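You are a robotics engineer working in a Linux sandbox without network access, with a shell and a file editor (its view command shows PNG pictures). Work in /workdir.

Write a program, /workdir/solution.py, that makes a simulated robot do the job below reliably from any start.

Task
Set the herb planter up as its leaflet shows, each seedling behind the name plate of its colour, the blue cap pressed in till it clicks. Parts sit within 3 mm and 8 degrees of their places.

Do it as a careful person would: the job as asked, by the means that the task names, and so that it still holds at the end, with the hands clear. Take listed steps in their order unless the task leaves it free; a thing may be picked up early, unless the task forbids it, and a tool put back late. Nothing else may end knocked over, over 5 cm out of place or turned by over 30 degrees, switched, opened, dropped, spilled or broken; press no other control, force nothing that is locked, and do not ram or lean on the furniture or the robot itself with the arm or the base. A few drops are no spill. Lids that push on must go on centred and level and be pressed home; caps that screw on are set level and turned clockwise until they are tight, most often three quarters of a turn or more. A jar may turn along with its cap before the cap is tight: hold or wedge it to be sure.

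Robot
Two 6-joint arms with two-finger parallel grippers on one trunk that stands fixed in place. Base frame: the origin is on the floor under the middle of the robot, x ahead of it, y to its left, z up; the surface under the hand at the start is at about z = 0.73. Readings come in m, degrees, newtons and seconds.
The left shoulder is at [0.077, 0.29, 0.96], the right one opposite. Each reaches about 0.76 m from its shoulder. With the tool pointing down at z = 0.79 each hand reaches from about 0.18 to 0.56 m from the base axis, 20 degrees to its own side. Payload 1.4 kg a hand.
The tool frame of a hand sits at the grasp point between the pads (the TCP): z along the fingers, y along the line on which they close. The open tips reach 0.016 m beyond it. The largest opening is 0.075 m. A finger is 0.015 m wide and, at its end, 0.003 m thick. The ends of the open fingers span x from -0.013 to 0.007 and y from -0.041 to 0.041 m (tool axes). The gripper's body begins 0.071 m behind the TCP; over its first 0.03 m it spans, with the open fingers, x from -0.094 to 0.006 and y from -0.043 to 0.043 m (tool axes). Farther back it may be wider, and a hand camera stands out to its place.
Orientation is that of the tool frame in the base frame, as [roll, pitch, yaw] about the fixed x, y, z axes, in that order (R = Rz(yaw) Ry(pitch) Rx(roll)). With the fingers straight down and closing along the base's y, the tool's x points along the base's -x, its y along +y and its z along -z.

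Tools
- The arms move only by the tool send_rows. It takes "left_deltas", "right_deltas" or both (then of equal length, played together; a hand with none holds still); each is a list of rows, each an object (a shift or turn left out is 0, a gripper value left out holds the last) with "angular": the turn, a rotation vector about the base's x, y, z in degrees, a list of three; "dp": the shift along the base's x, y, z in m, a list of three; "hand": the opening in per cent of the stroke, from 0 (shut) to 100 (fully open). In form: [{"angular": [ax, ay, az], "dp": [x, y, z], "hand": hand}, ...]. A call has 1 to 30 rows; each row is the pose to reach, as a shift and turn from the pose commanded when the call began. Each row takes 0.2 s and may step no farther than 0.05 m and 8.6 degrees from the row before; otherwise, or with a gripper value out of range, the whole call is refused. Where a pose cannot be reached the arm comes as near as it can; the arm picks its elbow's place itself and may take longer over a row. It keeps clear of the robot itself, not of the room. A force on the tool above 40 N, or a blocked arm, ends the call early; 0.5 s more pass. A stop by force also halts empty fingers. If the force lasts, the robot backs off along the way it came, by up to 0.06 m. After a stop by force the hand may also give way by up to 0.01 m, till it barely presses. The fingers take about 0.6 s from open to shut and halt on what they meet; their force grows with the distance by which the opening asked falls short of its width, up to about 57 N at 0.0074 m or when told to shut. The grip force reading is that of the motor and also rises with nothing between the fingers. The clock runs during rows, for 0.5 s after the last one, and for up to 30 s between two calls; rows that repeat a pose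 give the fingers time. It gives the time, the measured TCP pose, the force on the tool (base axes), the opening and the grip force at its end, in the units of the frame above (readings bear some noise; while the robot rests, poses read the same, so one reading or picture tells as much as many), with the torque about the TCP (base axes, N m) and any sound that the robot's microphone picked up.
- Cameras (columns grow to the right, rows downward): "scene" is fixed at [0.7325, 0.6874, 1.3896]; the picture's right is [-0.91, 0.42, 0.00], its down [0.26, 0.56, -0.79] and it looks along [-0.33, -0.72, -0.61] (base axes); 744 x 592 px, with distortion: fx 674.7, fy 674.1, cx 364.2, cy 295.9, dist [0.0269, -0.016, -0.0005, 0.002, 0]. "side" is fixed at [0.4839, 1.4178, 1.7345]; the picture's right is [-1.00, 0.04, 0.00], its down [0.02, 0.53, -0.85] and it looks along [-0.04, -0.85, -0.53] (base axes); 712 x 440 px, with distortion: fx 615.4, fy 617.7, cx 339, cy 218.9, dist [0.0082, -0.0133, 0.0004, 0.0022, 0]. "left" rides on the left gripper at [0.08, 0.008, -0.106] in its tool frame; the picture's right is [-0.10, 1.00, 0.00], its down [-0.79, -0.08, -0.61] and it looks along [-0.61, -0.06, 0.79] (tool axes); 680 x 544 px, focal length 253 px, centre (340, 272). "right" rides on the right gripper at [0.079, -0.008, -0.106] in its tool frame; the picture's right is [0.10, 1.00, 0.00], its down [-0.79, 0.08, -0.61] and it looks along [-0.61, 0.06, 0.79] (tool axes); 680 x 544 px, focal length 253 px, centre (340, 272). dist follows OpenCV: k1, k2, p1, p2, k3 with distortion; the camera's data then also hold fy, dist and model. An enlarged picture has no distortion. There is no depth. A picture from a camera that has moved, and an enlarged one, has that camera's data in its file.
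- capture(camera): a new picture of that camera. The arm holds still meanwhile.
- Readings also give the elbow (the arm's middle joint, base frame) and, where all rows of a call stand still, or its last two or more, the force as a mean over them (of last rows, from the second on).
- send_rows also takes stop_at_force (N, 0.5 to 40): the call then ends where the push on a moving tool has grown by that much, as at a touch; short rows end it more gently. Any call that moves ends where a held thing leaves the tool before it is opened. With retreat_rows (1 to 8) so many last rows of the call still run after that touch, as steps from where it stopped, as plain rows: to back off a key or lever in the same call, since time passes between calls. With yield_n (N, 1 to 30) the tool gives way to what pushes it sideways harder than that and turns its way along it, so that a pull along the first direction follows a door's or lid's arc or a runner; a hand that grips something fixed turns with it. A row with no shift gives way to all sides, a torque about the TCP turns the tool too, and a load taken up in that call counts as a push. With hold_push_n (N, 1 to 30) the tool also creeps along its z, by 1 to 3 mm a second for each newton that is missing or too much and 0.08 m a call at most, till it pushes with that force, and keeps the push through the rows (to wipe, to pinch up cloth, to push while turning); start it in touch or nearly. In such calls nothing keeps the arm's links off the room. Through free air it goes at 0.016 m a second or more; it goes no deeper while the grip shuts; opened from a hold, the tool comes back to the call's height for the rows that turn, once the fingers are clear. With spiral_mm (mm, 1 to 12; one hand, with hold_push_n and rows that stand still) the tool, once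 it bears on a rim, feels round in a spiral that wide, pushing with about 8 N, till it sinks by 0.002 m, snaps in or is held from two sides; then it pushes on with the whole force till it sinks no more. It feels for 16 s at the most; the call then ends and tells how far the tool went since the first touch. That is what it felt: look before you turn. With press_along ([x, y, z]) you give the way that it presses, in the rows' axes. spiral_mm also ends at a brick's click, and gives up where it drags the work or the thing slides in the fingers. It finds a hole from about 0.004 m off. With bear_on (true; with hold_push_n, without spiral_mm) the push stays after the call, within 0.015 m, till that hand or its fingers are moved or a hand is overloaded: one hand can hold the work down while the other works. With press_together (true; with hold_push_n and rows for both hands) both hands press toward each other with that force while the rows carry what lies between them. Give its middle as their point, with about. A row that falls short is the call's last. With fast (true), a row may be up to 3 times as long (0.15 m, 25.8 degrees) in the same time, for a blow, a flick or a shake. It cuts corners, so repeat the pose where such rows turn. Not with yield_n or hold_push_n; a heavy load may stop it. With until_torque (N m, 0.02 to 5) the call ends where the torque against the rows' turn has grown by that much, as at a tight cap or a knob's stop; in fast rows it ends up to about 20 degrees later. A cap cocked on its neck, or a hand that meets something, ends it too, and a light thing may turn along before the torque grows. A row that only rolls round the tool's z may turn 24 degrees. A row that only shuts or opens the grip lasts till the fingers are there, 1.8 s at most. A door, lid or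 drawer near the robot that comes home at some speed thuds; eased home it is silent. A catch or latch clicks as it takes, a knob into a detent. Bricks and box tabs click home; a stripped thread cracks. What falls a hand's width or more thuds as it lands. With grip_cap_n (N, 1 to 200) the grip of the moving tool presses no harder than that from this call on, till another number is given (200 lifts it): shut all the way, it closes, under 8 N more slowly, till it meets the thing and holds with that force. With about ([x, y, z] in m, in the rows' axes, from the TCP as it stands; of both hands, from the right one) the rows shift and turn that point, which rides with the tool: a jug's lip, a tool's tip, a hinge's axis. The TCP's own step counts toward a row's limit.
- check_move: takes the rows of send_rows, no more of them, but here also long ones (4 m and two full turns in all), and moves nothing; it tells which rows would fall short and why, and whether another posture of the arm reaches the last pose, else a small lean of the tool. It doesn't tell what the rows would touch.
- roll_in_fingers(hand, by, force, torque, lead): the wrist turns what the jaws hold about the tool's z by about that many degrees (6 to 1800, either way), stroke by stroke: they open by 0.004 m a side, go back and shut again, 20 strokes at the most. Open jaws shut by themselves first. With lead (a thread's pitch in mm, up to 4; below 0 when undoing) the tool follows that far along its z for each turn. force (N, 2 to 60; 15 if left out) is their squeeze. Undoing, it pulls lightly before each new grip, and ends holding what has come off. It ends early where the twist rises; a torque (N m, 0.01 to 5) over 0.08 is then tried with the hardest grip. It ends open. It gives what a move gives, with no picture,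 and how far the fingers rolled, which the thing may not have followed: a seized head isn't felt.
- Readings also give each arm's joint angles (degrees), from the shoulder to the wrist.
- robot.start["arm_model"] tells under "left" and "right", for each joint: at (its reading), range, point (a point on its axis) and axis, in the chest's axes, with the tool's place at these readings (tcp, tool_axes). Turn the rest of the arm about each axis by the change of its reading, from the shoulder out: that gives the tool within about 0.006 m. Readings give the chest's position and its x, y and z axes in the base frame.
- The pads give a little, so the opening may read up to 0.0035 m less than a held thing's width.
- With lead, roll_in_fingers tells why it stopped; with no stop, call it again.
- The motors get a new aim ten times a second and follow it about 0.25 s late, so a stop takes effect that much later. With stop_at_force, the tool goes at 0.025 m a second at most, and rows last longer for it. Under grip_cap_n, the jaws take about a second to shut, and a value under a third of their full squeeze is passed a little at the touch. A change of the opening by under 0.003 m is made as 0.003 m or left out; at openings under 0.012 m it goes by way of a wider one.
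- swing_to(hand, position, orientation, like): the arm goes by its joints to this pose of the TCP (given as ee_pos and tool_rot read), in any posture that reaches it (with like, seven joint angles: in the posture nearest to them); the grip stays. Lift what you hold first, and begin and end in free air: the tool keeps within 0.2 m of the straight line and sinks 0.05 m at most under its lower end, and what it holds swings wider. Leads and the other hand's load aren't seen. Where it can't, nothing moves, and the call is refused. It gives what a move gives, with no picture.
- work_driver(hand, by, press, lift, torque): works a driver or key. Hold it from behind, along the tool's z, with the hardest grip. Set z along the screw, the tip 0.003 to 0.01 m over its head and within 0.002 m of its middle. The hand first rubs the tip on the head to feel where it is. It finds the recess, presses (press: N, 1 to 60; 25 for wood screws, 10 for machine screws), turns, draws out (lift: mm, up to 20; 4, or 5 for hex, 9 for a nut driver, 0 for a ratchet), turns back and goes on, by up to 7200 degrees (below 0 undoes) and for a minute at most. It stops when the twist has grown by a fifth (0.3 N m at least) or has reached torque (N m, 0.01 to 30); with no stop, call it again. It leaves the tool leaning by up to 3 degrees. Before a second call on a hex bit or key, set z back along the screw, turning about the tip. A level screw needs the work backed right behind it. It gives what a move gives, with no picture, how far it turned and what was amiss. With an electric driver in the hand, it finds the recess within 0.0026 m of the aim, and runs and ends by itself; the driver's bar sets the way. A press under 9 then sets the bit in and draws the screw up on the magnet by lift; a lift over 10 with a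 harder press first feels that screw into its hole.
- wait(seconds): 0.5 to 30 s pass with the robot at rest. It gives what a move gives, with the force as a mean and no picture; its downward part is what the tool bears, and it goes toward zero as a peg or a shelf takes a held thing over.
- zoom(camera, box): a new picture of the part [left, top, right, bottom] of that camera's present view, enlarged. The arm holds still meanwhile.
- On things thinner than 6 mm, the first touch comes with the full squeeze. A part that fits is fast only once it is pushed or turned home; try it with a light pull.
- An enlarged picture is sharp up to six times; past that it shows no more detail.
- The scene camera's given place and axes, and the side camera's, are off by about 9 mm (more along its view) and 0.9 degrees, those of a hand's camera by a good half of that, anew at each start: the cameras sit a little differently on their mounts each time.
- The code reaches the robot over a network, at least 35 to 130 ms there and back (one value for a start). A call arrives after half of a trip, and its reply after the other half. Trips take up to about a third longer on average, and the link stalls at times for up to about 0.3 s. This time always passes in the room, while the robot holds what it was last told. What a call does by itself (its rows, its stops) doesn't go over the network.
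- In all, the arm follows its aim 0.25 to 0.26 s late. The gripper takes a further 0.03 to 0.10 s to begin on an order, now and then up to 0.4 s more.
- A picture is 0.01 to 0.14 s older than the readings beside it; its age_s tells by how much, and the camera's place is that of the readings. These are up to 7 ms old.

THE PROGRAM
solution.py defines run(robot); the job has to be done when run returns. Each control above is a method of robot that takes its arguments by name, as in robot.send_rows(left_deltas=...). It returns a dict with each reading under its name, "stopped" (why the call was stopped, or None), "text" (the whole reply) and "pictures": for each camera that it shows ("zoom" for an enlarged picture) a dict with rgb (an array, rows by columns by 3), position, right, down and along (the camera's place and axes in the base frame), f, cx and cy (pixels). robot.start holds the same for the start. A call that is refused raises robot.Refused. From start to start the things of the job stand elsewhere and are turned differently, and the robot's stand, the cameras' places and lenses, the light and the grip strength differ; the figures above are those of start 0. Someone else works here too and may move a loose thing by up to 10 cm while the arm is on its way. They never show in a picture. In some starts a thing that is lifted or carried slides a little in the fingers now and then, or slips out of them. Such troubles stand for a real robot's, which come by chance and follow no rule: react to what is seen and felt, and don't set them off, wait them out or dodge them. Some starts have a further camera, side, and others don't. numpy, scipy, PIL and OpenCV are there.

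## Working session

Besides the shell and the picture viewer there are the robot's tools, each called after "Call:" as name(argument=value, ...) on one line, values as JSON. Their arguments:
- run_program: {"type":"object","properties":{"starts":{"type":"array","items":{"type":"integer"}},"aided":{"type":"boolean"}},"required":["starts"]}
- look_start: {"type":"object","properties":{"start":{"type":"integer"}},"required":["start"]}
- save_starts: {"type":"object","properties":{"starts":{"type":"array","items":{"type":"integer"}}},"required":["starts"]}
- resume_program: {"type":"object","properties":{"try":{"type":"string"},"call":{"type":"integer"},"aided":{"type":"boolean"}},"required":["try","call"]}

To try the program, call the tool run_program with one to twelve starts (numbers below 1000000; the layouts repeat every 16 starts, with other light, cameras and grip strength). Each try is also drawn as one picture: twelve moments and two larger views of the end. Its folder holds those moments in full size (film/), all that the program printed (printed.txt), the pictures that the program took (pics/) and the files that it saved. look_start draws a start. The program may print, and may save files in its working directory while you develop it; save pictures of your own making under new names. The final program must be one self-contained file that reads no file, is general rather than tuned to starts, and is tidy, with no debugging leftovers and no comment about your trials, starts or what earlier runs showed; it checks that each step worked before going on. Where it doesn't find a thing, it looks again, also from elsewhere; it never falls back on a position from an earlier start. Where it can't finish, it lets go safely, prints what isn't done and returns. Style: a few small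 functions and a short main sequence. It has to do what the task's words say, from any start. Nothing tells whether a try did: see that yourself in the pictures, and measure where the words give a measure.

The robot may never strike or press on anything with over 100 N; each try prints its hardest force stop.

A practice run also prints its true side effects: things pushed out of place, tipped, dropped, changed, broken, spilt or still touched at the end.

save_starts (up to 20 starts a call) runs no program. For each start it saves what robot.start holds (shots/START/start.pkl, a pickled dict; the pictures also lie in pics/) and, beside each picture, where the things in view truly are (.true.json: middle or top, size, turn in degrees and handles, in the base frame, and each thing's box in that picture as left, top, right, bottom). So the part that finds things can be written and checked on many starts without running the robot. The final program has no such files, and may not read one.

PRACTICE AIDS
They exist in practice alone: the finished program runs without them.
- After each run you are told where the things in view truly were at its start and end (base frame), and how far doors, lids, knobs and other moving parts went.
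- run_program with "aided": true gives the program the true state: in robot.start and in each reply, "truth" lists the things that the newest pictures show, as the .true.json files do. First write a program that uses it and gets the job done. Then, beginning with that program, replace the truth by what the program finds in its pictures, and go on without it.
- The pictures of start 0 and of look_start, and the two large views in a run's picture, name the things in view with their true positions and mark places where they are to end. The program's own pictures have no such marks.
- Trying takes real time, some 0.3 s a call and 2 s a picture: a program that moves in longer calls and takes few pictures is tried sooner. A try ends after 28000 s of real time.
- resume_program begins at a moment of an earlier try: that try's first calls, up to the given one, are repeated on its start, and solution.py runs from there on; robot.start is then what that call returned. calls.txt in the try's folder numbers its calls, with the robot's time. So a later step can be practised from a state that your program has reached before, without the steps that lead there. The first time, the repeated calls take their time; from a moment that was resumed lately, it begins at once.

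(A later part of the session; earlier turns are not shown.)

```bash
cd /workdir; cat dev/p1_shapes.py dev/p2_fit.py
```

```text
import itertools
from contextlib import contextmanager

import cv2
import numpy as np
from scipy.spatial.transform import Rotation

# ---------------------------------------------------------------- geometry (mm and degrees)

TABLE = 730.0


def pose(p=(0, 0, 0), R=np.eye(3)):
    T = np.eye(4)
    T[:3, :3], T[:3, 3] = R, p
    return T


def turn(*v):
    """Rotation matrix of a rotation vector."""
    return cv2.Rodrigues(np.radians(np.array(v, float)))[0]


def angles(R):
    """Rotation vector of a rotation matrix."""
    return Rotation.from_matrix(R[:3, :3]).as_rotvec(degrees=True)


def twist(x):
    return pose(x[:3], turn(*x[3:]))


def untwist(T):
    return np.r_[T[:3, 3], angles(T)]


def inv(T):
    return pose(-T[:3, :3].T @ T[:3, 3], T[:3, :3].T)


def put(T, P):
    return P @ T[:3, :3].T + T[:3, 3]


def raised(T, dz):
    return pose((0, 0, dz)) @ T


def norm(v):
    return np.linalg.norm(v, axis=-1)


def grid(*axes):
    return np.array(list(itertools.product(*axes)), float)


def box_dist(P, lo, hi):
    q = np.maximum(np.array(lo, float) - P, P - np.array(hi, float))
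    deepest = np.maximum(np.maximum(q[..., 0], q[..., 1]), q[..., 2])
    return norm(np.maximum(q, 0)) + np.minimum(deepest, 0)


def line(a, b, n):
    """n edge samples, each a point and its direction."""
    a, b = np.array(a, float), np.array(b, float)
    return np.hstack([a + (np.arange(n)[:, None] + .5) / n * (b - a), np.tile((b - a) / norm(b - a), (n, 1))])


def ring(r, z, x=0, n=28):
    a = np.arange(n) * 2 * np.pi / n
    return np.stack([x + r * np.cos(a), r * np.sin(a), z + 0 * a, -np.sin(a), np.cos(a), 0 * a], 1)


def rectangle(x0, x1, y0, y1, z, nx, ny, cut):
    return np.vstack([line((x0 + cut, y, z), (x1 - cut, y, z), nx) for y in (y0, y1)]
                     + [line((x, y0 + cut, z), (x, y1 - cut, z), ny) for x in (x0, x1)])


def box_edges(lo, hi, n):
    return np.vstack([rectangle(lo[0], hi[0], lo[1], hi[1], z, n[0], n[1], .5) for z in (lo[2], hi[2])]
                     + [line((x, y, lo[2]), (x, y, hi[2]), n[2]) for x in (lo[0], hi[0]) for y in (lo[1], hi[1])])


def box_skin(lo, hi, step):
    P = grid(*[np.linspace(a, b, int(np.ceil((b - a) / step)) + 1) for a, b in zip(lo, hi)])
    return P[box_dist(P, lo, hi) > -1e-6]


# ---------------------------------------------------------------- the shapes of the kit
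# A shape has bounds (lo, hi), a distance function, the edges seen from an eye and skin points.

CUP_X, CAP_X, STICK_X, SLOT_Y = (-92, -28, 36), 86, 116, -54
FLOOR_Z, SLOT_Z, RIM_Z, LID_Z = 8, 18, 62, (7.8, 16)


class Block:
    def __init__(self, lo, hi, samples=(10, 4, 6)):
        self.lo, self.hi = np.array(lo, float), np.array(hi, float)
        self.lines, self.skin = box_edges(lo, hi, samples), box_skin(lo, hi, 8)
        self.painted = grid(*[np.linspace(a, b, 7)[1:-1] for a, b in zip(lo[:2], hi[:2])], hi[2:])

    def dist(self, P):
        return box_dist(P, self.lo, self.hi)

    def edges(self, eye):
        return self.lines


class Lid(Block):
    HOLES = [(x, 21) for x in CUP_X] + [(CAP_X, 10.25), (STICK_X, 4.45)]

    def __init__(self):
        super().__init__((-135, -29, LID_Z[0]), (135, 29, LID_Z[1]), (26, 8, 2))
        self.lines = np.vstack([self.lines] + [ring(r, z, x, 24) for x, r in self.HOLES for z in LID_Z])
        top = grid(np.arange(-131, 132, 9), (-25, -13, 0, 13, 25), [LID_Z[1]])
        self.painted = top[self.dist(top - (0, 0, 4)) < -2]

    def dist(self, P):
        holes = [r - np.hypot(P[..., 0] - x, P[..., 1]) for x, r in self.HOLES]
        return np.max([super().dist(P)] + holes, 0)


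class Rack(Block):
    def __init__(self):
        super().__init__((-110, -20, 0), (110, 20, 16))
        self.lines = np.vstack([box_edges((-110, -20, 0), (110, 20, 6), (12, 4, 1))]
                               + [box_edges((-110, y, 6), (110, y + 9.2, 16), (12, 2, 2)) for y in (-11.9, 2.7)])
        self.painted = np.vstack([grid(range(-100, 101, 10), (-y, y), [z]) for y, z in ((7, 16), (16, 6))])

    def dist(self, P):
        folded = np.concatenate([np.abs(P[..., :2]), P[..., 2:]], -1)
        return np.minimum(box_dist(P, (-110, -20, 0), (110, 20, 6)), box_dist(folded, (-110, 2.7, 0), (110, 11.9, 16)))


class Trough:
    """Its origin lies under the middle of the tub; x runs to the right and y to the back."""
    lo, hi = np.array([-140., -66, 0]), np.array([140., 38, RIM_Z])
    sharp = np.vstack([rectangle(-135, 135, -28, 28, FLOOR_Z, 20, 6, 6)]
                      + [rectangle(x - 26.6, x + 26.6, SLOT_Y - 6.8, SLOT_Y + 6.8, FLOOR_Z, 5, 3, .7) for x in CUP_X]
                      + [rectangle(x + s * 22.6, x + s * 26.6, SLOT_Y - 2.6, SLOT_Y + 2.6, SLOT_Z, 1, 4, 0)
                         for x in CUP_X for s in (-1, 1)])
    rounded = [(1.8, rectangle(-133, 133, -26.3, 26.3, RIM_Z - 1.8, 22, 10, 5)),
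               (1.6, rectangle(-138.2, 138.2, -64.4, 36.5, FLOOR_Z - 1.6, 20, 12, 3)),
               (2, np.vstack([line((x, y, 12), (x, y, 57), 6) for x in (-132.3, 132.3) for y in (-25.5, 25.5)])),
               (.8, np.vstack([line((x - 21, SLOT_Y + y, SLOT_Z - .8), (x + 21, SLOT_Y + y, SLOT_Z - .8), 6)
                               for x in CUP_X for y in (-6, -3.4, 3.4, 6)]))]
    painted = np.vstack([grid(range(-120, 121, 20), (-28, -24.5, 24.5, 28), (25, 48)),
                         grid(range(-120, 121, 20), (-38, 0), [FLOOR_Z])])

    def dist(self, P):
        tub = np.maximum(box_dist(P, (-132.8, -25.8, 0), (132.8, 25.8, RIM_Z - 2.3)) - 2,
                         -box_dist(P, (-131.5, -24.8, FLOOR_Z), (131.5, 24.8, 200)))
        Q = P - (0, SLOT_Y, 0)
        Q[..., 0] -= CUP_X[1] + 64 * np.clip(np.round((Q[..., 0] - CUP_X[1]) / 64), -1, 1)
        slots = np.maximum(box_dist(Q, (-26.6, -6.6, 0), (26.6, 6.6, SLOT_Z - .2)),
                           -box_dist(Q, (-22.6, -2.7, FLOOR_Z), (22.6, 2.7, 200)))
        return np.min([tub, slots, box_dist(P, (-138, -64, 2), (138, 36, FLOOR_Z - 2)) - 2], 0)

    def edges(self, eye):
        found = [self.sharp]
        for radius, cores in self.rounded:
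            side = np.cross(cores[:, 3:], eye - cores[:, :3])
            side = np.pad(radius * side / norm(side)[:, None], ((0, 0), (0, 3)))
            found += [cores + side, cores - side]
        return np.vstack(found)


class Lathe:
    """A round part, from its profile of (radius, height) and the rings that show as edges."""

    def __init__(self, profile, rings, bore=None, plant=None, painted_from=0):
        self.profile, self.bore, self.plant = np.array(profile, float), bore, plant
        r, self.top = self.profile[:, 0].max(), profile[-1][1]
        self.lo, self.hi = np.array([-r, -r, 0]), np.array([r, r, plant or self.top])
        self.lines = np.vstack([ring(*c) for c in rings])
        heights = np.linspace(0, self.top, int(self.top / 5) + 2)
        self.skin = np.vstack([ring(self.radius(z), z, n=14)[:, :3] for z in heights]
                              + [ring(r / 2, self.top, n=6)[:, :3]] * (not plant))
        self.painted = self.skin[self.skin[:, 2] >= painted_from]

    def radius(self, z):
        return np.interp(z, self.profile[:, 1], self.profile[:, 0])

    def dist(self, P):
        r, z = np.hypot(P[..., 0], P[..., 1]), P[..., 2]
        d = np.maximum(r - self.radius(z), np.maximum(-z, z - self.top))
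        if self.bore:
            d = np.maximum(d, np.minimum(self.bore - r, z - 3))
        if self.plant:
            d = np.minimum(d, np.maximum(r - 12, np.maximum(self.top - z, z - self.plant)))
        return d

    def edges(self, eye):
        found, bearing = [self.lines], np.arctan2(eye[1], eye[0])
        for (r0, z0), (r1, z1) in zip(self.profile, self.profile[1:]):
            if z1 - z0 > 3:
                half = np.arccos(np.clip((r0 + (r1 - r0) / (z1 - z0) * (eye[2] - z0)) / max(norm(eye[:2]), 1), -1, 1))
                found += [line((r0 * np.cos(a), r0 * np.sin(a), z0), (r1 * np.cos(a), r1 * np.sin(a), z1),
                               int((z1 - z0) / 2.5) + 2) for a in (bearing - half, bearing + half)]
        return np.vstack(found)


FINGER = [(15.5, -4, 3), (8, -9, 3.7), (0, -16, 5.1), (-10, -23, 6.9), (-20, -29, 10), (-32, -38, 15), (-45, -47, 21), (-57, -75, 25)]


class Hand:
    """Fingers, gripper body and wrist in the tool frame, at a given opening."""
    lo, hi = np.array([-100., -65, -190]), np.array([10., 65, 16])

    bulk = np.vstack([grid(np.linspace(-94, 7, 9), np.linspace(-45, 45, 8), [-68]),
                      *[rectangle(-94, 7, -45, 45, z, 7, 6, 0)[:, :3] for z in (-84, -100)],
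                      line((7, 0, -115), (70, 0, -115), 5)[:, :3],
                      put(pose((87, 0, -116), turn(0, -37.6, 0)), box_skin((-12, -20, -12), (12, 20, 12), 14)),
                      *[ring(36, z, -44, 10)[:, :3] for z in (-125, -160, -200)]])

    def __init__(self, gap):
        self.half = gap / 2
        self.fingers = np.array([(x, s * (self.half + y), z) for s in (-1, 1) for z, back, thick in FINGER
                                 for x in np.linspace(back, 7, 3 + int(-back / 18)) for y in (0, thick)])
        self.skin = np.vstack([self.fingers, self.bulk])

    def dist(self, P):
        x, y, z = P[..., 0], np.abs(P[..., 1]) - self.half, P[..., 2]
        finger = np.max([x - 6.5, np.interp(z, (-65, -45, -20, 0, 13), (-94, -46.4, -28.8, -15.9, -4.2)) - x,
                         -y, y - np.interp(z, (-55, -14, 13), (24.8, 7.6, 2.7)), z - 13.1, -75 - z], 0)
        wrist = np.maximum(np.hypot(x + 44, P[..., 1]) - 31, np.abs(z + 140) - 50)
        return np.min([finger, wrist, box_dist(P, (-94, -46, -100), (7, 46, -61))], 0)

    def edges(self, eye):
        found = []
        for s in (-1, 1):
            outer = [(6.5, s * (self.half + t), z) for t, z in ((0, 13.1), (2.7, 13.1), (7.55, -14), (21, -46))]
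            inner = [(x, s * self.half, z) for x, z in ((6.5, 13.1), (-4.2, 13.1), (-15.9, 0), (-28.8, -20))]
            found += [line(a, b, int(norm(np.subtract(a, b)) / 2.2) + 1)
                      for path in (outer, inner) for a, b in zip(path, path[1:])]
        return np.vstack(found)


TROUGH, LID, RACK = Trough(), Lid(), Rack()
PLATE = Block((-22, -2, 0), (22, 2, 36), (10, 4, 8))
STAND = Block((-20, -20, 0), (20, 20, 28), (6, 6, 5))
CUP = Lathe([(16.2, 0), (19, 20), (19.3, 36.3), (25.5, 36.31), (25.5, 44)],
            [(16.2, 0), (25.5, 36.3), (25.5, 44), (18.3, 44)], bore=17.5)
POT = Lathe([(13, 0), (16, 36.7), (16, 52.7)], [(13, 0), (16, 52.7)], plant=85)
CAP = Lathe([(9.3, 0), (9.9, 1.5), (9.9, 8), (13.4, 8.01), (13.4, 18.8), (12.3, 20)],
            [(9.3, 0), (13.4, 8), (13.4, 18.8), (12.3, 20)])
STICK = Lathe([(4, 0), (4, 53.8), (8, 53.81), (8, 66.5), (6.5, 68)], [(8, 53.8), (8, 66.5), (6.5, 68)],
              painted_from=54)
from p1_shapes import *
from devlog import log  #dbg
# ---------------------------------------------------------------- fitting shapes to pictures


class Body:
    """A thing, hand or camera: a pose on the table or on a parent body, and how far a fit may shift it."""

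    def __init__(self, T, shape=None, parent=None, slack=0, name="", colour=None):
        self.T, self.shape, self.parent, self.name, self.colour = T, shape, parent, name, colour
        self.slack = np.zeros(6) + slack

    def chain(self):
        return [self] + (self.parent.chain() if self.parent else [])

    @property
    def world(self):
        return self.parent.world @ self.T if self.parent else self.T

    @property
    def held(self):
        return any(isinstance(b.shape, Hand) for b in self.chain())

    def attach(self, parent):
        self.T, self.parent = inv(parent.world) @ self.world if parent else self.world, parent


class View:
    """A picture without distortion, the camera that took it, and the bodies that may hide things in it."""

    def __init__(self, picture, camera=None, hiders=(), white=None):
        self.rgb, self.f = picture["rgb"], picture["f"]
        self.centre = np.array([picture["cx"], picture["cy"]]) - .5
        if "dist" in picture:
            K = np.array([[self.f, 0, self.centre[0]], [0, self.f, self.centre[1]], [0, 0, 1]])
            lens = K.copy()
            lens[1, 1] = picture["fy"]
            self.rgb = cv2.undistort(self.rgb, lens, np.array(picture["dist"]), None, K)
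        self.size = np.array(self.rgb.shape[1::-1])
        self.soft = cv2.GaussianBlur(self.rgb.astype(np.float32), (0, 0), .8) + 25
        self.camera, self.hiders = camera or Body(camera_pose(picture)), list(hiders)
        self.white, self.pyramid = table_colour(self.rgb) if white is None else white, []

    def maps(self, level):
        """Evidence for edges in eight directions and for each colour, halved in size `level` times."""
        if not self.pyramid:
            self.pyramid.append(np.array(edge_maps(np.log(self.soft)) + colour_maps(self.rgb / self.white)))
        while len(self.pyramid) <= level:
            self.pyramid.append(np.array([cv2.pyrDown(m) for m in self.pyramid[-1]]))
        self.pyramid[level][:, [0, -1]] = self.pyramid[level][:, :, [0, -1]] = 0
        return self.pyramid[level]

    def evidence(self, Q, kinds, level):
        """What the maps of these kinds hold where the camera sees the points Q."""
        maps, uv = self.maps(level), self.pixels(Q)
        u, v = np.moveaxis(np.clip(uv / 2 ** level + .5, 0, np.array(maps.shape[:0:-1]) - 1).astype(int), -1, 0)
        return np.minimum(maps[kinds, v, u] * np.where(kinds < 8, 1.4 ** level, 1), 1)

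    def pixels(self, Q):
        return Q[..., :2] / np.maximum(Q[..., 2:], 1) * self.f + self.centre

    def project(self, P):
        return self.pixels(put(inv(self.camera.world), P))

    def inside(self, uv, border=4):
        return (uv > border).all(-1) & (uv < self.size - 1 - border).all(-1)


HUES = {"purple": (268, 30, .17), "green": (135, 40, .15), "yellow": (50, 10, .33), "blue": (218, 16, .22),
        "red": (357, 16, .28), "wood": (31, 10, .2), "cream": (50, 30, .035)}
COLOURS = [*HUES, "black"]


def table_colour(rgb):
    pixels = rgb[::4, ::4].reshape(-1, 3)
    return np.median(pixels[pixels.min(1) >= np.percentile(pixels.min(1), 85)], 0).astype(np.float32)


def colour_maps(balanced):
    hue, sat, value = cv2.split(cv2.cvtColor(cv2.GaussianBlur(balanced, (0, 0), .8), cv2.COLOR_RGB2HSV))
    maps = [np.clip(3 - 2.5 * np.abs((hue - h + 180) % 360 - 180) / width, 0, 1) * np.clip(2.5 * sat / s - 2, 0, 1)
            for h, width, s in HUES.values()]
    maps[-1] *= np.clip((.24 - sat) * 15, 0, 1)
    return maps + [np.clip((.46 - value) * 8, 0, 1) * np.clip((.42 - sat) * 8, 0, 1)]


def edge_maps(log):
    gx, gy = cv2.Sobel(log, -1, 1, 0) / 8, cv2.Sobel(log, -1, 0, 1) / 8
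    xx, xy, yy = (cv2.GaussianBlur(cv2.transform(m, np.ones((1, 3))), (0, 0), .7) for m in (gx * gx, gx * gy, gy * gy))
    strength, direction = np.sqrt(xx + yy), np.arctan2(2 * xy, xx - yy)
    crest = np.clip((strength - .008) * 40, 0, 1) * np.clip(3 * strength / (cv2.dilate(strength, np.ones((5, 5))) + 1e-6) - 1.5, 0, 1)
    return [crest * np.clip(2.2 * np.cos(direction - k * np.pi / 4) - 1, 0, 1) for k in range(8)]


def camera_pose(picture):
    axes = np.array([picture["right"], picture["down"], picture["along"]]).T
    return pose(1000 * np.array(picture["position"]), Rotation.from_matrix(axes).as_matrix())


def hidden(P, eye, shape, margin):
    """Which points the shape hides from the eye, all in the shape's frame."""
    length = norm(eye - P)
    ray = (eye - P) / length[:, None] + 1e-9
    cuts = np.stack([(shape.lo - 2 - P) / ray, (shape.hi + 2 - P) / ray])
    t, end = np.maximum(cuts.min(0).max(1), 1.), np.minimum(cuts.max(0).min(1), length - 5)
    result, live = np.zeros(len(P), bool), np.flatnonzero(t < end)
    while len(live):
        steps = t[live, None] + np.arange(12) * 1.3
        d = shape.dist(P[live, None] + steps[..., None] * ray[live, None])
        result[live] = ((d < np.minimum(margin, .4 * steps - 1.5).clip(-.25)) & (steps < end[live, None])).any(1)
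        t[live] = steps[:, -1] + np.maximum(1.3, .7 * d[:, -1])
        live = live[~result[live] & (t[live] < end[live])]
    return result


def in_sight(view, body, P, others):
    """Which of the body's points show in the view; without others, just which of them face the camera."""
    eye, W = view.camera.world[:3, 3], put(body.world, P)
    if others is None:
        return ~hidden(P, put(inv(body.world), eye), body.shape, -.25)
    seen = view.inside(view.project(W)) & (put(inv(view.camera.world), W)[:, 2] > 20)
    for other in [body] + [b for b in [*view.hiders, *others] if b is not body]:
        back = inv(other.world)
        if seen.any():
            seen[seen] = ~hidden(put(back, W[seen]), put(back, eye), other.shape, -.25 if other is body else 1.2)
    return seen


def edge_samples(view, body):
    """The body's edge points in the camera frame, their pixels and the edges' normals in the picture."""
    T = inv(view.camera.world) @ body.world
    E = body.shape.edges(inv(T)[:3, 3])
    Q = put(T, E[:, :3])
    uv = view.pixels(Q)
    along = view.pixels(Q + E[:, 3:] @ T[:3, :3].T) - uv
    return E[:, :3], Q, uv, along[:, ::-1] * (1, -1) / (norm(along)[:, None] + 1e-9)


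def find_edges(view, uv, normal, reach):
    """The offset of the likeliest edge along each normal, and how clear it is."""
    s = np.arange(-reach - 1, reach + 1.01, .5)
    profile = 0
    for k in (-2.4, -1.2, 0, 1.2, 2.4):
        at = (uv[:, None] + s[:, None] * normal[:, None] + k * normal[:, None, ::-1] * (1, -1)).astype(np.float32)
        profile += cv2.remap(view.soft, at[..., 0], at[..., 1], cv2.INTER_CUBIC, borderMode=cv2.BORDER_REPLICATE)
    g, s = norm((profile[:, 2:] - profile[:, :-2]) / profile.mean(1, keepdims=True)), s[2:-2]
    a, b, c = g[:, :-2], g[:, 1:-1], g[:, 2:]
    merit = ((b >= a) & (b > c)) * np.sqrt(np.minimum(b, .25)) * np.exp(-(s / reach) ** 2)
    best = np.arange(len(uv)), merit.argmax(1)
    a, b, c = a[best], b[best], c[best]
    offset = s[best[1]] + .25 * np.clip((a - c) / np.minimum(a - 2 * b + c, -1e-9), -1, 1)
    return offset, np.clip((b - .015) / .05, 0, 1) * (merit[best] > 0)


def pixel_slopes(view, body, Q, normal, free):
    """How each edge sample moves along its normal as the free bodies shift and turn."""
    pull = view.f / Q[:, 2:] * np.c_[normal, -(normal * Q[:, :2]).sum(1) / Q[:, 2]]
    J = np.zeros((len(Q), len(free), 6))
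    for k, b in enumerate(free):
        sign = (b in body.chain()) - (b in view.camera.chain())
        if sign:
            T = inv(b.world) @ view.camera.world
            local = pull @ T[:3, :3].T
            J[:, k] = sign * np.c_[local, np.radians(np.cross(put(T, Q), local))]
    return J.reshape(len(Q), -1)


@contextmanager
def keeping(pairs, *kept):
    """Of the bodies that these (view, body) pairs hang on, all but the kept ones go back to where they were."""
    poses = {b: b.T for view, body in pairs for b in view.camera.chain() + body.chain() if b not in kept}
    yield
    for b, T in poses.items():
        b.T = T


def fit(pairs, others=(), reaches=(8, 5, 3, 2, 2), kept=None, anchors=None):
    """Shift every body that has slack until the edges of the (view, body) pairs lie on those of the pictures.

    If some are named as kept, the rest go back to where they were. Slack counts from a body's anchor, if it has one.
    """
    free = list({id(b): b for v, body in pairs for b in v.camera.chain() + body.chain() if b.slack.any()}.values())
    origin, stiffness = [(anchors or {}).get(b, b.T) for b in free], np.maximum(np.ravel([b.slack for b in free]), 1e-4) ** -2.
    seen = {}
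    for round_, reach in enumerate(reaches):
        rows = {}
        for k, (view, body) in enumerate(pairs):
            P, Q, uv, normal = edge_samples(view, body)
            if round_ in (0, len(reaches) - 2):
                seen[k] = in_sight(view, body, P, others)
            if seen[k].any():
                Q, uv, normal = Q[seen[k]], uv[seen[k]], normal[seen[k]]
                rows[k] = (pixel_slopes(view, body, Q, normal, free), *find_edges(view, uv, normal, reach))
        if not rows or not free:
            break
        J, offset, clear = (np.concatenate(column) for column in zip(*rows.values()))
        x, dx = np.ravel([untwist(inv(T) @ b.T) for T, b in zip(origin, free)]), np.zeros(J.shape[1])
        for sharpness in (2, 2.4, 2.8, 3.2, 3.6):
            w = clear / (1 + ((offset - J @ dx) * sharpness / reach) ** 2) ** 2 / max(1, reach / 3) ** 2
            dx = np.linalg.solve(J.T @ (J * w[:, None]) + np.diag(stiffness), J.T @ (w * offset) - stiffness * x)
        for b, step in zip(free, dx.reshape(-1, 6)):
            b.T = b.T @ twist(step)
    for b, T in zip(free, origin):
        b.T = b.T if kept is None or b in kept else T


def agreement(views, body, others):
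    """How well the body's edges lie on those of the pictures: about 1 if it is there, under 0.4 if not, NaN unseen."""
    hits = []
    for view in views:
        P, Q, uv, normal = edge_samples(view, body)
        seen = in_sight(view, body, P, others)
        if seen.any():
            near = np.clip(.45 * view.f / Q[seen, 2], 1.2, 2.6)
            offset, clear = find_edges(view, uv[seen], normal[seen], 2 + int(near.mean() > 1.6))
            hits += list((np.abs(offset) < near) * clear)
    return sum(hits) / (len(hits) + 2) / (.6 if body.shape is TROUGH else .9) if len(hits) > 7 else np.nan


def certainty(views, body, others):
    """How surely the thing is there, going by its edges and its colour in the two views that show it best."""
    scores = []
    for view in views:
        P = body.shape.painted[in_sight(view, body, body.shape.painted, others)]
        if len(P) > max(3, len(body.shape.painted) / 12):
            paint = view.evidence(put(inv(view.camera.world) @ body.world, P), 8 + COLOURS.index(body.colour), 0)
            scores.append(agreement([view], body, others) * min(1, .25 + 1.3 * paint.mean() ** .5))
    scores = sorted(score for score in scores if score >= 0)
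    return np.mean(scores[-2:]) - .1 * (len(scores) < min(2, len(views))) if scores else np.nan


def marks(view, body, others, most):
    """Points of the body that show, in the camera frame, with the kind of evidence that each should meet."""
    P, Q, _, normal = edge_samples(view, body)
    kinds = np.round(np.arctan2(normal[:, 1], normal[:, 0]) * 8 / np.pi).astype(int) % 8
    found = [(Q, kinds, in_sight(view, body, P, others))]
    if body.colour:
        P = body.shape.painted
        found.append((put(inv(view.camera.world) @ body.world, P), np.full(len(P), 8 + COLOURS.index(body.colour)),
                      in_sight(view, body, P, others)))
    picks = [np.flatnonzero(seen) for _, _, seen in found]
    picks = [k[np.linspace(0, len(k) - 1, min(len(k), n)).astype(int)] for k, n in zip(picks, (most, most // 2))]
    return (np.concatenate([column[i][k] for column, k in zip(found, picks)]) for i in (0, 1))


def twists(X):
    T = np.tile(np.eye(4), (len(X), 1, 1))
    T[:, :3, :3], T[:, :3, 3] = Rotation.from_rotvec(X[:, 3:], degrees=True).as_matrix(), X[:, :3]
    return T


def shifted(view, mover, Q, changes):
    """The camera-frame points Q after each of these changes to the mover."""
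    A = inv(view.camera.world) @ mover.world
    T = (A @ (np.linalg.inv(changes) if mover in view.camera.chain() else changes) @ inv(A)).astype(np.float32)
    return Q.astype(np.float32) @ T[:, :3, :3].transpose(0, 2, 1) + T[:, None, :3, 3]


def search(pairs, mover, others=()):
    """Shift one body, well beyond its slack, to where the pairs agree best with their pictures, coarse to fine."""
    found = [(view, *marks(view, body, others, 400 // len(pairs) + 20)) for view, body in pairs]
    found = [entry for entry in found if len(entry[1])]
    if not found:
        return
    probes = twists(np.vstack([np.zeros(6), np.diag(mover.slack) / 10]))
    moves = np.hstack([view.pixels(shifted(view, mover, Q, probes)).reshape(7, -1) for view, Q, _ in found])
    metric = 100 * (moves[1:] - moves[0]) @ (moves[1:] - moves[0]).T / moves.shape[1]
    top = int(np.clip(np.log2(np.sqrt(np.trace(metric))) - .5, 1, 4))
    random = np.random.default_rng(0)
    X = random.normal(size=(2000, 6)) * random.uniform(.3, 1.8, (2000, 1)) * (mover.slack > 0)
    for level in [*np.repeat(range(top, 0, -1), 2), 0, 0]:
        changes = twists(X * mover.slack)
        score = np.hstack([view.evidence(shifted(view, mover, Q, changes), kinds, level) for view, Q, kinds in found])
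        X = X[np.argsort(.002 * (X ** 2).sum(1) - score.mean(1))[:30]]
        steps = random.multivariate_normal(np.zeros(6), np.linalg.inv(metric * 3 / 4 ** level + 2 * np.eye(6)), 600)
        X = np.vstack([X, np.tile(X, (20, 1)) + steps * (mover.slack > 0)])
    mover.T = mover.T @ twist(X[0] * mover.slack)


def best_of(tries):
    return max(tries, key=lambda entry: entry[0])[1]


def showing(views, body, others, count=3):
    """The body's mean agreement in the views that show it best; 0 where none shows it."""
    scores = sorted(score for score in (agreement([view], body, others) for view in views) if score >= 0)
    return np.mean(scores[-count:] or 0)


def refind(views, body, mover, slack, others):
    """Search for a better pose of the body by shifting the mover, and keep it if it is clearly better."""
    pairs, kept, tries = [(view, body) for view in views], mover.slack, []
    for wide in (False, True):
        mover.slack = slack if wide else kept
        if wide:
            search(pairs, mover, others)
        fit(pairs, others, (4, 3, 2), [mover])
        tries.append((np.nan_to_num(agreement(views, body, others)) - .08 * wide, mover.T))
    log("refind", body.name, tries[0][0], tries[1][0] + .08, untwist(inv(tries[0][1]) @ tries[1][1]))  #dbg
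    mover.T, mover.slack = best_of(tries), kept


def realign(views, trough, others):
    """A fit of the trough can be off by a wall's thickness along its length, so try it from both sides too."""
    pairs, tries = [(view, b) for view in views for b in others if trough in b.chain()], []
    for shift in (0, -4, 4):
        with keeping(pairs):
            trough.T = start = trough.T @ pose((shift, 0, 0))
            fit(pairs, others, (3, 2))
            tries.append((showing(views, trough, others, len(views)) - .02 * bool(shift), start))
    log("realign", np.array([100 * t[0] for t in tries]).round(), quiet=tries[0][0] > max(t[0] for t in tries[1:]) + .04)  #dbg
    trough.T = best_of(tries)
```

```bash
cd /workdir; cat dev/p3_reach.py dev/p4_arm.py
```

```text
from p2_fit import *
# ---------------------------------------------------------------- what an arm can reach
# A stance is the bearing, radius and height of the wrist about the shoulder, and the hand's pitch,
# sideways tilt and roll. Paths that are straight in these terms go round the trunk.

UPPER_ARM, FOREARM, WRIST_LINK, WRIST_TO_TCP = 264, 252.3, 73.7, np.array([44, 0, 166.7])


def stance_of(T, shoulder):
    x, z = T[..., :3, 0], T[..., :3, 2]
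    wrist = T[..., :3, 3] - T[..., :3, :3] @ WRIST_TO_TCP - shoulder
    bearing = np.arctan2(wrist[..., 1], wrist[..., 0])
    c, s = np.cos(bearing), np.sin(bearing)
    pitch = np.arctan2(z[..., 0] * c + z[..., 1] * s, z[..., 2]) % (2 * np.pi)
    unrolled = np.stack([np.cos(pitch) * c, np.cos(pitch) * s, -np.sin(pitch)], -1)
    roll = np.arctan2((np.cross(unrolled, x) * z).sum(-1), (unrolled * x).sum(-1))
    tilt = np.arcsin(np.clip(z[..., 0] * s - z[..., 1] * c, -1, 1))
    return np.stack([np.degrees(bearing), norm(wrist[..., :2]), wrist[..., 2], *np.degrees([pitch, tilt, roll])], -1)


def poses_of(stances, shoulder):
    bearing, radius, height = np.radians(stances[:, 0]), stances[:, 1], stances[:, 2]
    T = np.tile(np.eye(4), (len(stances), 1, 1))
    R = Rotation.from_euler("z", bearing[:, None]) * Rotation.from_euler("YXZ", stances[:, 3:], degrees=True)
    T[:, :3, :3] = R.as_matrix()
    T[:, :3, 3] = shoulder + R.apply(WRIST_TO_TCP) + np.c_[radius * np.cos(bearing), radius * np.sin(bearing), height]
    return T


def leeway(stances):
    """How many mm the arm could still stretch in these stances, and how many degrees its joints have left."""
    _, radius, height, pitch, tilt, roll = np.moveaxis(stances, -1, 0)
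    out, up = radius - 20 - WRIST_LINK * np.sin(np.radians(pitch)), height - WRIST_LINK * np.cos(np.radians(pitch))
    span = np.hypot(out, up)
    bend = np.arccos(np.clip((span ** 2 - UPPER_ARM ** 2 - FOREARM ** 2) / (2 * UPPER_ARM * FOREARM), -1, 1))
    lift = np.arctan2(out, up) - np.arctan2(FOREARM * np.sin(bend), UPPER_ARM + FOREARM * np.cos(bend))
    wrist = pitch - np.degrees(lift + bend) - 13.8
    return UPPER_ARM + FOREARM - span, np.min([88 - abs(wrist), 70 - abs(tilt), 118 - abs(roll), (radius - 185) / 3], 0)


def within_reach(stances, stretch):
    """The stances, drawn in as far as is needed to leave the arm so much stretch."""
    for _ in range(4):
        stances = stances - np.outer(np.clip(stretch - leeway(stances)[0], 0, None), (0, 1, 0, 0, 0, 0))
    return stances


def puts(poses, P):
    return P @ poses[:, :3, :3].transpose(0, 2, 1) + poses[:, None, :3, 3]


def clearances(P, bodies, most=25):
    """How near each cloud of points comes to the table and to each body: an array of clouds by obstacles."""
    found, flat = [P[..., 2].min(1) - TABLE], P.reshape(-1, 3)
    for body in bodies:
        corners = put(body.world, grid(*zip(body.shape.lo, body.shape.hi)))
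        near = np.flatnonzero(flat[:, 2] < corners[:, 2].max() + most)
        near = near[(np.abs(flat[near] - corners.mean(0)) < np.ptp(corners, axis=0) / 2 + most).all(1)]
        d = np.full(len(flat), float(most))
        d[near] = body.shape.dist(put(inv(body.world), flat[near]))
        found.append(d.reshape(P.shape[:2]).min(1))
    return np.array(found).T


def shortfall(value, least, ample):
    """A cost that is nothing from an ample value on and rules out a value under the least."""
    return np.where(value < least, 1000, 3 * np.clip((ample - value) / (ample - least), 0, 1) ** 2)


def pose_costs(poses, arm, opening, bodies):
    """How awkward it is to come down to each of these tool poses with the fingers open."""
    stances = stance_of(poses, arm.shoulder)
    stretch, joints = np.minimum(leeway(stances), leeway(stances + (0, -2, 50, 0, 0, 0)))
    cost = 5 * shortfall(stretch, -6, 10) + shortfall(stretch, -6, 35) + shortfall(joints, 4, 16)
    cost += stances[:, 4:] ** 2 @ (3e-4, 4e-5)
    for T in arm.shunned:
        cost += 8 * np.exp(-norm(poses[:, :3, 3] - T[:3, 3]) ** 2 / 900 - ((poses - T)[:, :3, :3] ** 2).sum((1, 2)) * 2)
    hand, fine = Hand(opening), cost < 1000
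    for points, least, ample in ((hand.bulk, 2, 20), (hand.fingers, .5, 7)):
        if fine.any():
            swept = np.hstack([puts(raised(poses[fine], dz), points) for dz in (0, 18)])
            cost[fine] += shortfall(clearances(swept, bodies), least, ample).sum(1)
            fine = cost < 1000
    return cost


# ---------------------------------------------------------------- choosing grips


class Grip:
    """A way to hold a part: tool poses in the part's frame that its symmetry makes equal.

    The fingers reach so deep past the point (x, 0), and their tips come down to the height `low`.
    """

    def __init__(self, x, low, spins, lean, depth, width, cost=0):
        T = pose(R=turn(0, 180 - lean, 0)) @ pose((.32 * depth - 2.5, 0, depth - 15.5))
        T = raised(T, low - put(T, Hand(0).fingers)[:, 2].min())
        self.poses = np.array([pose((x, 0, 0), turn(0, 0, spin)) @ T for spin in spins])
        self.depth = depth  #dbg
        self.width, self.opening, self.cost = width, min(75, width + 24), cost + (lean / 35) ** 2


def round_grips(width, *kinds, step=12):
    return [Grip(0, low, range(0, 360, step), lean, depth, width, cost) for low, depth, cost, leans in kinds for lean in leans]


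def reaching_grips(width, lows, depths):
    """Grips for the edge of the reach. Some stop short of the part's middle."""
    return [Grip(0, low, range(0, 360, 6), lean, depth, width, k + (9 - depth) ** 2 / 25)
            for k, low in enumerate(lows) for depth in depths for lean in range(56, 73, 2)]


LEANS, STEEP = (-36, -24, -12, 0, 10, 18, 25, 31, 36, 41, 46, 51), (54, 57, 60, 62, 64)
GRIPS = {
    PLATE: [Grip(0, 18, [spin], lean, 10, 4) for spin in (0, 180) for lean in LEANS],
    LID: [Grip(x, 6, [spin], lean, 7, 58, ((x - 7) / 70) ** 2)
          for x in (-100, -60, -25, 7, 40, 70, 105) for spin in (0, 180) for lean in LEANS]
    + [Grip(x, 6, [spin], lean, 7, 22, 1 + (x / 55) ** 2) for x in (-124, -60, 4) for spin in (90, 270) for lean in LEANS],
    CUP: round_grips(51.4, (32, 9, 0, LEANS), (38, 6, 5, LEANS), (32, 9, 0, STEEP), (35, 6, 2, STEEP)),
    POT: round_grips(32, (37, 9, 0, LEANS), (43, 7, 4, LEANS), (37, 9, 0, STEEP), (41, 6, 2, STEEP)),
    CAP: round_grips(27, (10, 6, 0, LEANS + (-18, -6)), (11, 5, 2, STEEP), step=6),
    STICK: round_grips(16, (57, 7, 0, LEANS), (57, 5, 2, STEEP)),
}
REACHING = {CUP: reaching_grips(51.4, (32, 35, 38), (5, 1, -3, -7)), POT: reaching_grips(32, (39, 43, 46), (5, 2, -1, -4))}
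DROP = {CUP: 7, POT: 7}  # these are let go so far above their seats, as the fingers reach below their rims


def grip_costs(part, T, arms, bodies, grips, final=False):
    """For each arm and grip, the cost of holding the part at the pose T, and the best of the equal tool poses."""
    T = raised(T, DROP.get(part.shape, 0) * final)
    bodies = [b for b in bodies if b is not part] + [Body(T, part.shape)]
    costs = [[pose_costs(T @ grip.poses, arm, grip.width + 12 if final else grip.opening, bodies) + grip.cost / 2
              for grip in grips] for arm in arms]
    return [np.array([[best(cost) for cost in row] for row in costs]) for best in (np.min, np.argmin)]


def distance(P, arms):
    """How far the points are from the nearer arm."""
    return np.min([norm(P[..., :2] - arm.shoulder[:2]) for arm in arms], 0)


def next_move(part, goal, rests, arms, bodies, onward=0):
    """The first of the fewest and easiest moves that bring the part to its goal, by way of rests if need be.

    Onward holds each arm's and grip's cost of what is to follow at the goal.
    Returns the arm, the grip, the tool pose in the part's frame, where the part goes and the tool pose there; or None.
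    """
    stops, grips = [goal, part.world], GRIPS[part.shape]
    if part.shape in REACHING and distance(part.world[:3, 3], arms) > 700:
        costs = grip_costs(part, part.world, arms, bodies, REACHING[part.shape])[0].min(0)
        grips = grips + [REACHING[part.shape][k] for k in np.argsort(costs)[:8]]
    tables = [grip_costs(part, T, arms, bodies, grips, T is goal) for T in stops]
    tables[0][0] += onward
    if (tables[0][0] + tables[1][0]).min() > 9:
        stops += rests
        tables += [grip_costs(part, T, arms, bodies, grips) for T in rests]
    costs = np.array([table[0] for table in tables])
    hops = (costs[:, None] + costs).min((2, 3)) + 5 + 1000 * np.eye(len(stops))
    to_go = np.r_[0, np.full(len(stops) - 1, 1000.)]
    for _ in range(3):
        to_go = np.minimum(to_go, (hops + to_go).min(1))
    stop = (hops[1] + to_go).argmin()
    if hops[1, stop] + to_go[stop] < 1000:
        arm, k = np.unravel_index((costs[1] + costs[stop]).argmin(), costs.shape[1:])
        grip = grips[k]
        return arms[arm], grip, grip.poses[tables[1][1][arm, k]], stops[stop], grip.poses[tables[stop][1][arm, k]]
from p3_reach import *
from devlog import *  #dbg
# ---------------------------------------------------------------- moving and looking with an arm

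PINCH, SLIDE = np.array([1, .5, 1, 1, 2, 1]), np.array([3, .5, 5, 2, 10, 2])  # how a held part may sit: as a rule, at worst


class Trouble(Exception):
    """A step did not work out."""


def blend(A, B, n=12):
    """Poses along the straight way from A to B."""
    s = np.linspace(0, 1, n)[:, None]
    path = twists(np.c_[A[:3, 3] + s * (B - A)[:3, 3], s * angles(B[:3, :3] @ A[:3, :3].T)])
    path[:, :3, :3] = path[:, :3, :3] @ A[:3, :3]
    return path


def difference(A, B):
    """The shift and the turn, in base axes, that take the pose A to the pose B."""
    return (B[..., :3, 3] - A[:3, 3],
            Rotation.from_matrix(B[..., :3, :3] @ A[:3, :3].T).as_rotvec(degrees=True))


def paced(path, step):
    """Poses of the path, one for each row, that start and end gently and are at most a step apart."""
    gaps = [max(norm(shift) / step, norm(spin) / 7) for shift, spin in map(difference, path, path[1:])]
    way, picked, at = np.r_[0, np.cumsum(gaps)] + np.arange(len(path)) * 1e-9, [], 0
    while at < way[-1] - 1e-6 or not picked:
        at = min(way[-1], at + min(1, .3 + .6 * at, .15 + .5 * (way[-1] - at)))
        k = min(np.interp(at, way, range(len(path))), len(path) - 1.000001)
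        picked.append(blend(path[int(k)], path[int(k) + 1], 101)[round(100 * (k % 1))])
    return np.array(picked)


class Eye:
    """A camera. Its mover is the body that a fit shifts to set the camera's place right; doubt says by how many mm."""
    SLACK = np.array([1, 1, 1.5, .1, .1, .1])

    def __init__(self, robot, name, things):
        self.robot, self.name, self.things = robot, name, things
        self.camera = self.mover = Body(camera_pose(robot.start["pictures"][name]))
        self.wide, self.hiders, self.doubt = View(robot.start["pictures"][name], self.camera), [], 6

    def picture(self, box):
        if box:
            return self.robot.zoom(camera=self.name, box=box)["pictures"]["zoom"]
        return self.robot.capture(camera=self.name)["pictures"][self.name]

    def view(self, point=None, span=None):
        """A new picture: the whole view, or an enlarged one that shows so many mm round the point."""
        self.mover.slack = self.doubt * self.SLACK
        if point is None:
            self.wide = View(self.picture(None), self.camera, self.hiders)
            return self.wide
        size, depth = self.wide.size, max(put(inv(self.camera.world), point)[2], 30)
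        half = size / 2 * np.clip(span * self.wide.f / depth / size[0], 1 / 6, 1)
        middle = np.clip(self.wide.project(point) + .5, half, size - half)
        box = [float(v) for v in (*(middle - half), *(middle + half))]
        return View(self.picture(box), self.camera, self.hiders, self.wide.white)

    def register(self, view, spread=1, others=(), insist=False):
        """Set the camera's place right by the known things, and by the held one in other cameras' views.

        Returns whether the pictures then agree with them. If they do not, the best try is kept only where insisted on.
        """
        pairs, T, tries = [(view, b) for b in self.things if not b.held], self.mover.T, []
        pairs += [(other, b) for other in others for b in self.things if self.mover in b.chain()]
        for attempt in (1, 1.7, .5):
            self.mover.T, self.mover.slack = T, self.SLACK * self.doubt * spread * attempt
            search(pairs, self.mover, self.things)
            with keeping(pairs, self.mover):
                fit(pairs, self.things, (5, 3, 2))
                scores = np.array([agreement([v], b, self.things) for v, b in pairs])
            good = (scores > .6).sum() >= np.clip((scores >= 0).sum() / 2, 1, 4)
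            tries.append((good + np.nansum(scores ** 2), self.mover.T))
            log("register", self.name, good, (100 * scores[scores >= 0]).round(), untwist(inv(T) @ self.mover.T), quiet=good and attempt == 1)  #dbg
            if good:
                break
        self.mover.T, self.mover.slack = best_of(tries) if good or insist else T, self.SLACK * self.doubt
        return good

    def trust(self):
        """Keep what a fit has found out about the camera's place."""
        self.doubt = .3


class Arm(Eye):
    """One arm. Its hand's true stance is the one its motors read plus an offset, which each look sets right."""
    SLACK = np.array([1, 1, 1, .33, .33, .33])

    def __init__(self, robot, side, things):
        super().__init__(robot, side, things)
        self.shoulder = np.array([60, 300 if side == "left" else -300, 960.])
        self.hand = self.mover = Body(None)
        self.offset, self.read, self.still, self.held = np.zeros(6), None, True, None
        self.helpers, self.shunned = [], []  # the other eyes; tool poses where a grip has failed
        self.note(robot.start)
        self.camera.attach(self.hand)
        self.mount = self.camera.T

    def stance(self, T):
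        return stance_of(T, self.shoulder) - self.offset

    def poses(self, stances):
        return poses_of(np.array(stances) + self.offset, self.shoulder)

    def note(self, reply):
        """Take in the readings of a reply."""
        R = Rotation.from_euler("xyz", reply[self.name + "_tool_rot"], degrees=True).as_matrix()
        read = pose(1000 * np.array(reply[self.name + "_ee_pos"]), R)
        shift, spin = difference(read if self.read is None else self.read, read)
        self.doubt = min(max(self.doubt, 4), self.doubt + norm(shift) / 70 + norm(spin) / 20)
        self.read, self.gap = read, 1000 * reply[self.name + "_finger_gap"]
        self.hand.T, self.hand.shape = self.poses([stance_of(read, self.shoulder)])[0], Hand(self.gap)

    def trust(self):
        self.offset, self.doubt = stance_of(self.hand.T, self.shoulder) - stance_of(self.read, self.shoulder), .7

    def send(self, poses, opening=None, **options):
        """Play these tool poses as the rows of one call."""
        shifts, spins = difference(self.read, poses_of(within_reach(self.stance(np.array(poses)), 3), self.shoulder))
        rows = [{"dp": list(np.round(shift / 1000, 6)), "angular": list(np.round(spin, 3))} for shift, spin in zip(shifts, spins)]
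        if opening is not None:
            rows = [{**row, "hand": float(np.clip(opening / .75, 0, 100))} for row in rows]
        try:
            reply = self.robot.send_rows(**{self.name + "_deltas": rows}, **options)
        except self.robot.Refused as refusal:
            raise Trouble(f"a move was refused ({refusal})")
        self.note(reply)
        odd(reply, options)  #dbg
        self.still = False
        if self.held and (self.gap < self.held_gap / 2 or "left the tool" in str(reply["stopped"])):
            part, self.held = self.held, None
            part.attach(None)
            self.things.remove(part)
            raise Trouble(f"the {part.name} slipped out of the fingers")
        return reply

    def follow(self, path, step=35, **options):
        poses = paced(path, step)
        for _ in range(12):
            reply = self.send(poses[:30], **options)
            shift, spin = difference(poses[:30][-1], self.hand.T)
            if reply["stopped"] or norm(shift) > 40 or norm(spin) > 15:
                break
            if len(poses) <= 30:
                return
            poses = paced(np.array([self.hand.T, *poses[30:]]), step)
        raise Trouble("the arm did not get where it was sent")

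    def move(self, T, step=15, **options):
        self.follow(blend(self.hand.T, T), step, **options)

    def run_up(self, T):
        """A pose a little above and beside this one. Coming from there, every joint's friction acts the same way."""
        return self.poses([self.stance(T) + (.6, 1, 11, 0, 1.7, 2.4)])[0]

    def settle(self, T, **options):
        """Come down to a near pose by way of its run-up."""
        via = self.run_up(T)
        return self.send([*paced(blend(self.hand.T, via), 20), via, *blend(via, T, 9)[[3, 6, 7, 8]]], **options)

    def fingers(self, opening, **options):
        return self.send([self.hand.T] * 2, opening, **options)

    def route(self, T, bodies):
        """The lowest clear way up, round the trunk and down to the pose."""
        points = np.vstack([self.hand.shape.skin] + ([put(self.held.T, self.held.shape.skin)] if self.held else []))
        ends, best = np.array([self.hand.T, T]), None
        for height in np.arange(ends[:, 2, 3].min(), TABLE + 300, 15):
            start, end = self.stance(ends)
            tops = self.stance(np.array([raised(E, max(height - E[2, 3], 0)) for E in ends]))
            stances = np.vstack([np.linspace(a, b, n, endpoint=False) for a, b, n in
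                                 ((start, tops[0], 6), (*tops, 40), (tops[1], end, 6))])
            path = np.vstack([self.poses(within_reach(stances, min(20, *leeway(np.array([start, end]))[0]))), [T]])
            room = clearances(puts(path[6:47], points), [b for b in bodies if b is not self.held]).min()
            if not best or room > best[0] + 1:
                best = room, path
            if room > 18:
                break
        return best[1]

    def travel(self, T, bodies, **options):
        self.follow(np.vstack([self.route(self.run_up(T), bodies), [T]]), **options)

    def view(self, point=None, span=None):
        """As for any camera, once the arm has come to rest."""
        for _ in range(8):
            if not self.still:
                before = self.read
                self.note(self.robot.wait(seconds=.5))
                self.still = norm(difference(before, self.read)[0]) < .35
                log("moving", np.r_[difference(before, self.read)], quiet=self.still)  #dbg
        return super().view(point, span)

    def calibrate(self):
        """Find how the camera really sits on its mount, from the fingers' edges at two openings."""
        pairs, mount = [], Body(self.camera.T, slack=(3, 3, 6, .4, .4, .4))
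        for opening in (26, 75):
            self.fingers(opening)
            pairs.append((View(self.picture([240., 190., 440., 350.]), mount), Body(np.eye(4), self.hand.shape)))
        search(pairs, mount)
        fit(pairs)
        self.camera.T = mount.T

    def look(self, subject, focus, helped=False):
        """Take pictures, refit the hand and the subject to them and return them.

        The other cameras help where that is asked for, and where the hand's own does not show the subject.
        """
        things, held = self.things, self.held
        helpers = [eye for eye in self.helpers * helped if eye.doubt <= 2 or eye.register(eye.view())]
        views = [self.view(), self.view(focus, 160)]
        if held and not agreement(views, held, things) > .7:
            refind(views, held, held.parent, SLIDE, things)
        for eye in helpers:
            eye.doubt = min(eye.doubt, 2)
            views.append(eye.view(focus, 260))
        if self.doubt > 2:
            self.register(views[0], 1, views[2:], insist=True)
        self.hand.slack = min(self.doubt, 2) * self.SLACK
        kept = None if helpers else [self.hand] + (subject.chain() if subject else [])
        if helpers and subject and subject.chain()[-1].shape is TROUGH:
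            realign(views, subject.chain()[-1], things)
        fit([(view, b) for view in views for b in things if not b.held], things, (7, 5, 3, 2, 2), kept)
        if subject and showing(views, subject, things) < (.9 if helpers else .7):
            refind(views, subject, subject, subject.slack, things)
        if held and showing(views, held, things) < .8:
            refind(views, held, held.parent, SLIDE, things)
        if subject and not helped and showing(views, subject, things) < .55:
            return self.look(subject, focus, helped=True)
        fit([(view, b) for view in views for b in things], things, (3, 2, 2), kept)
        for eye in [self] + helpers:
            eye.trust()
        snap(self, views)  #dbg
        return views
```

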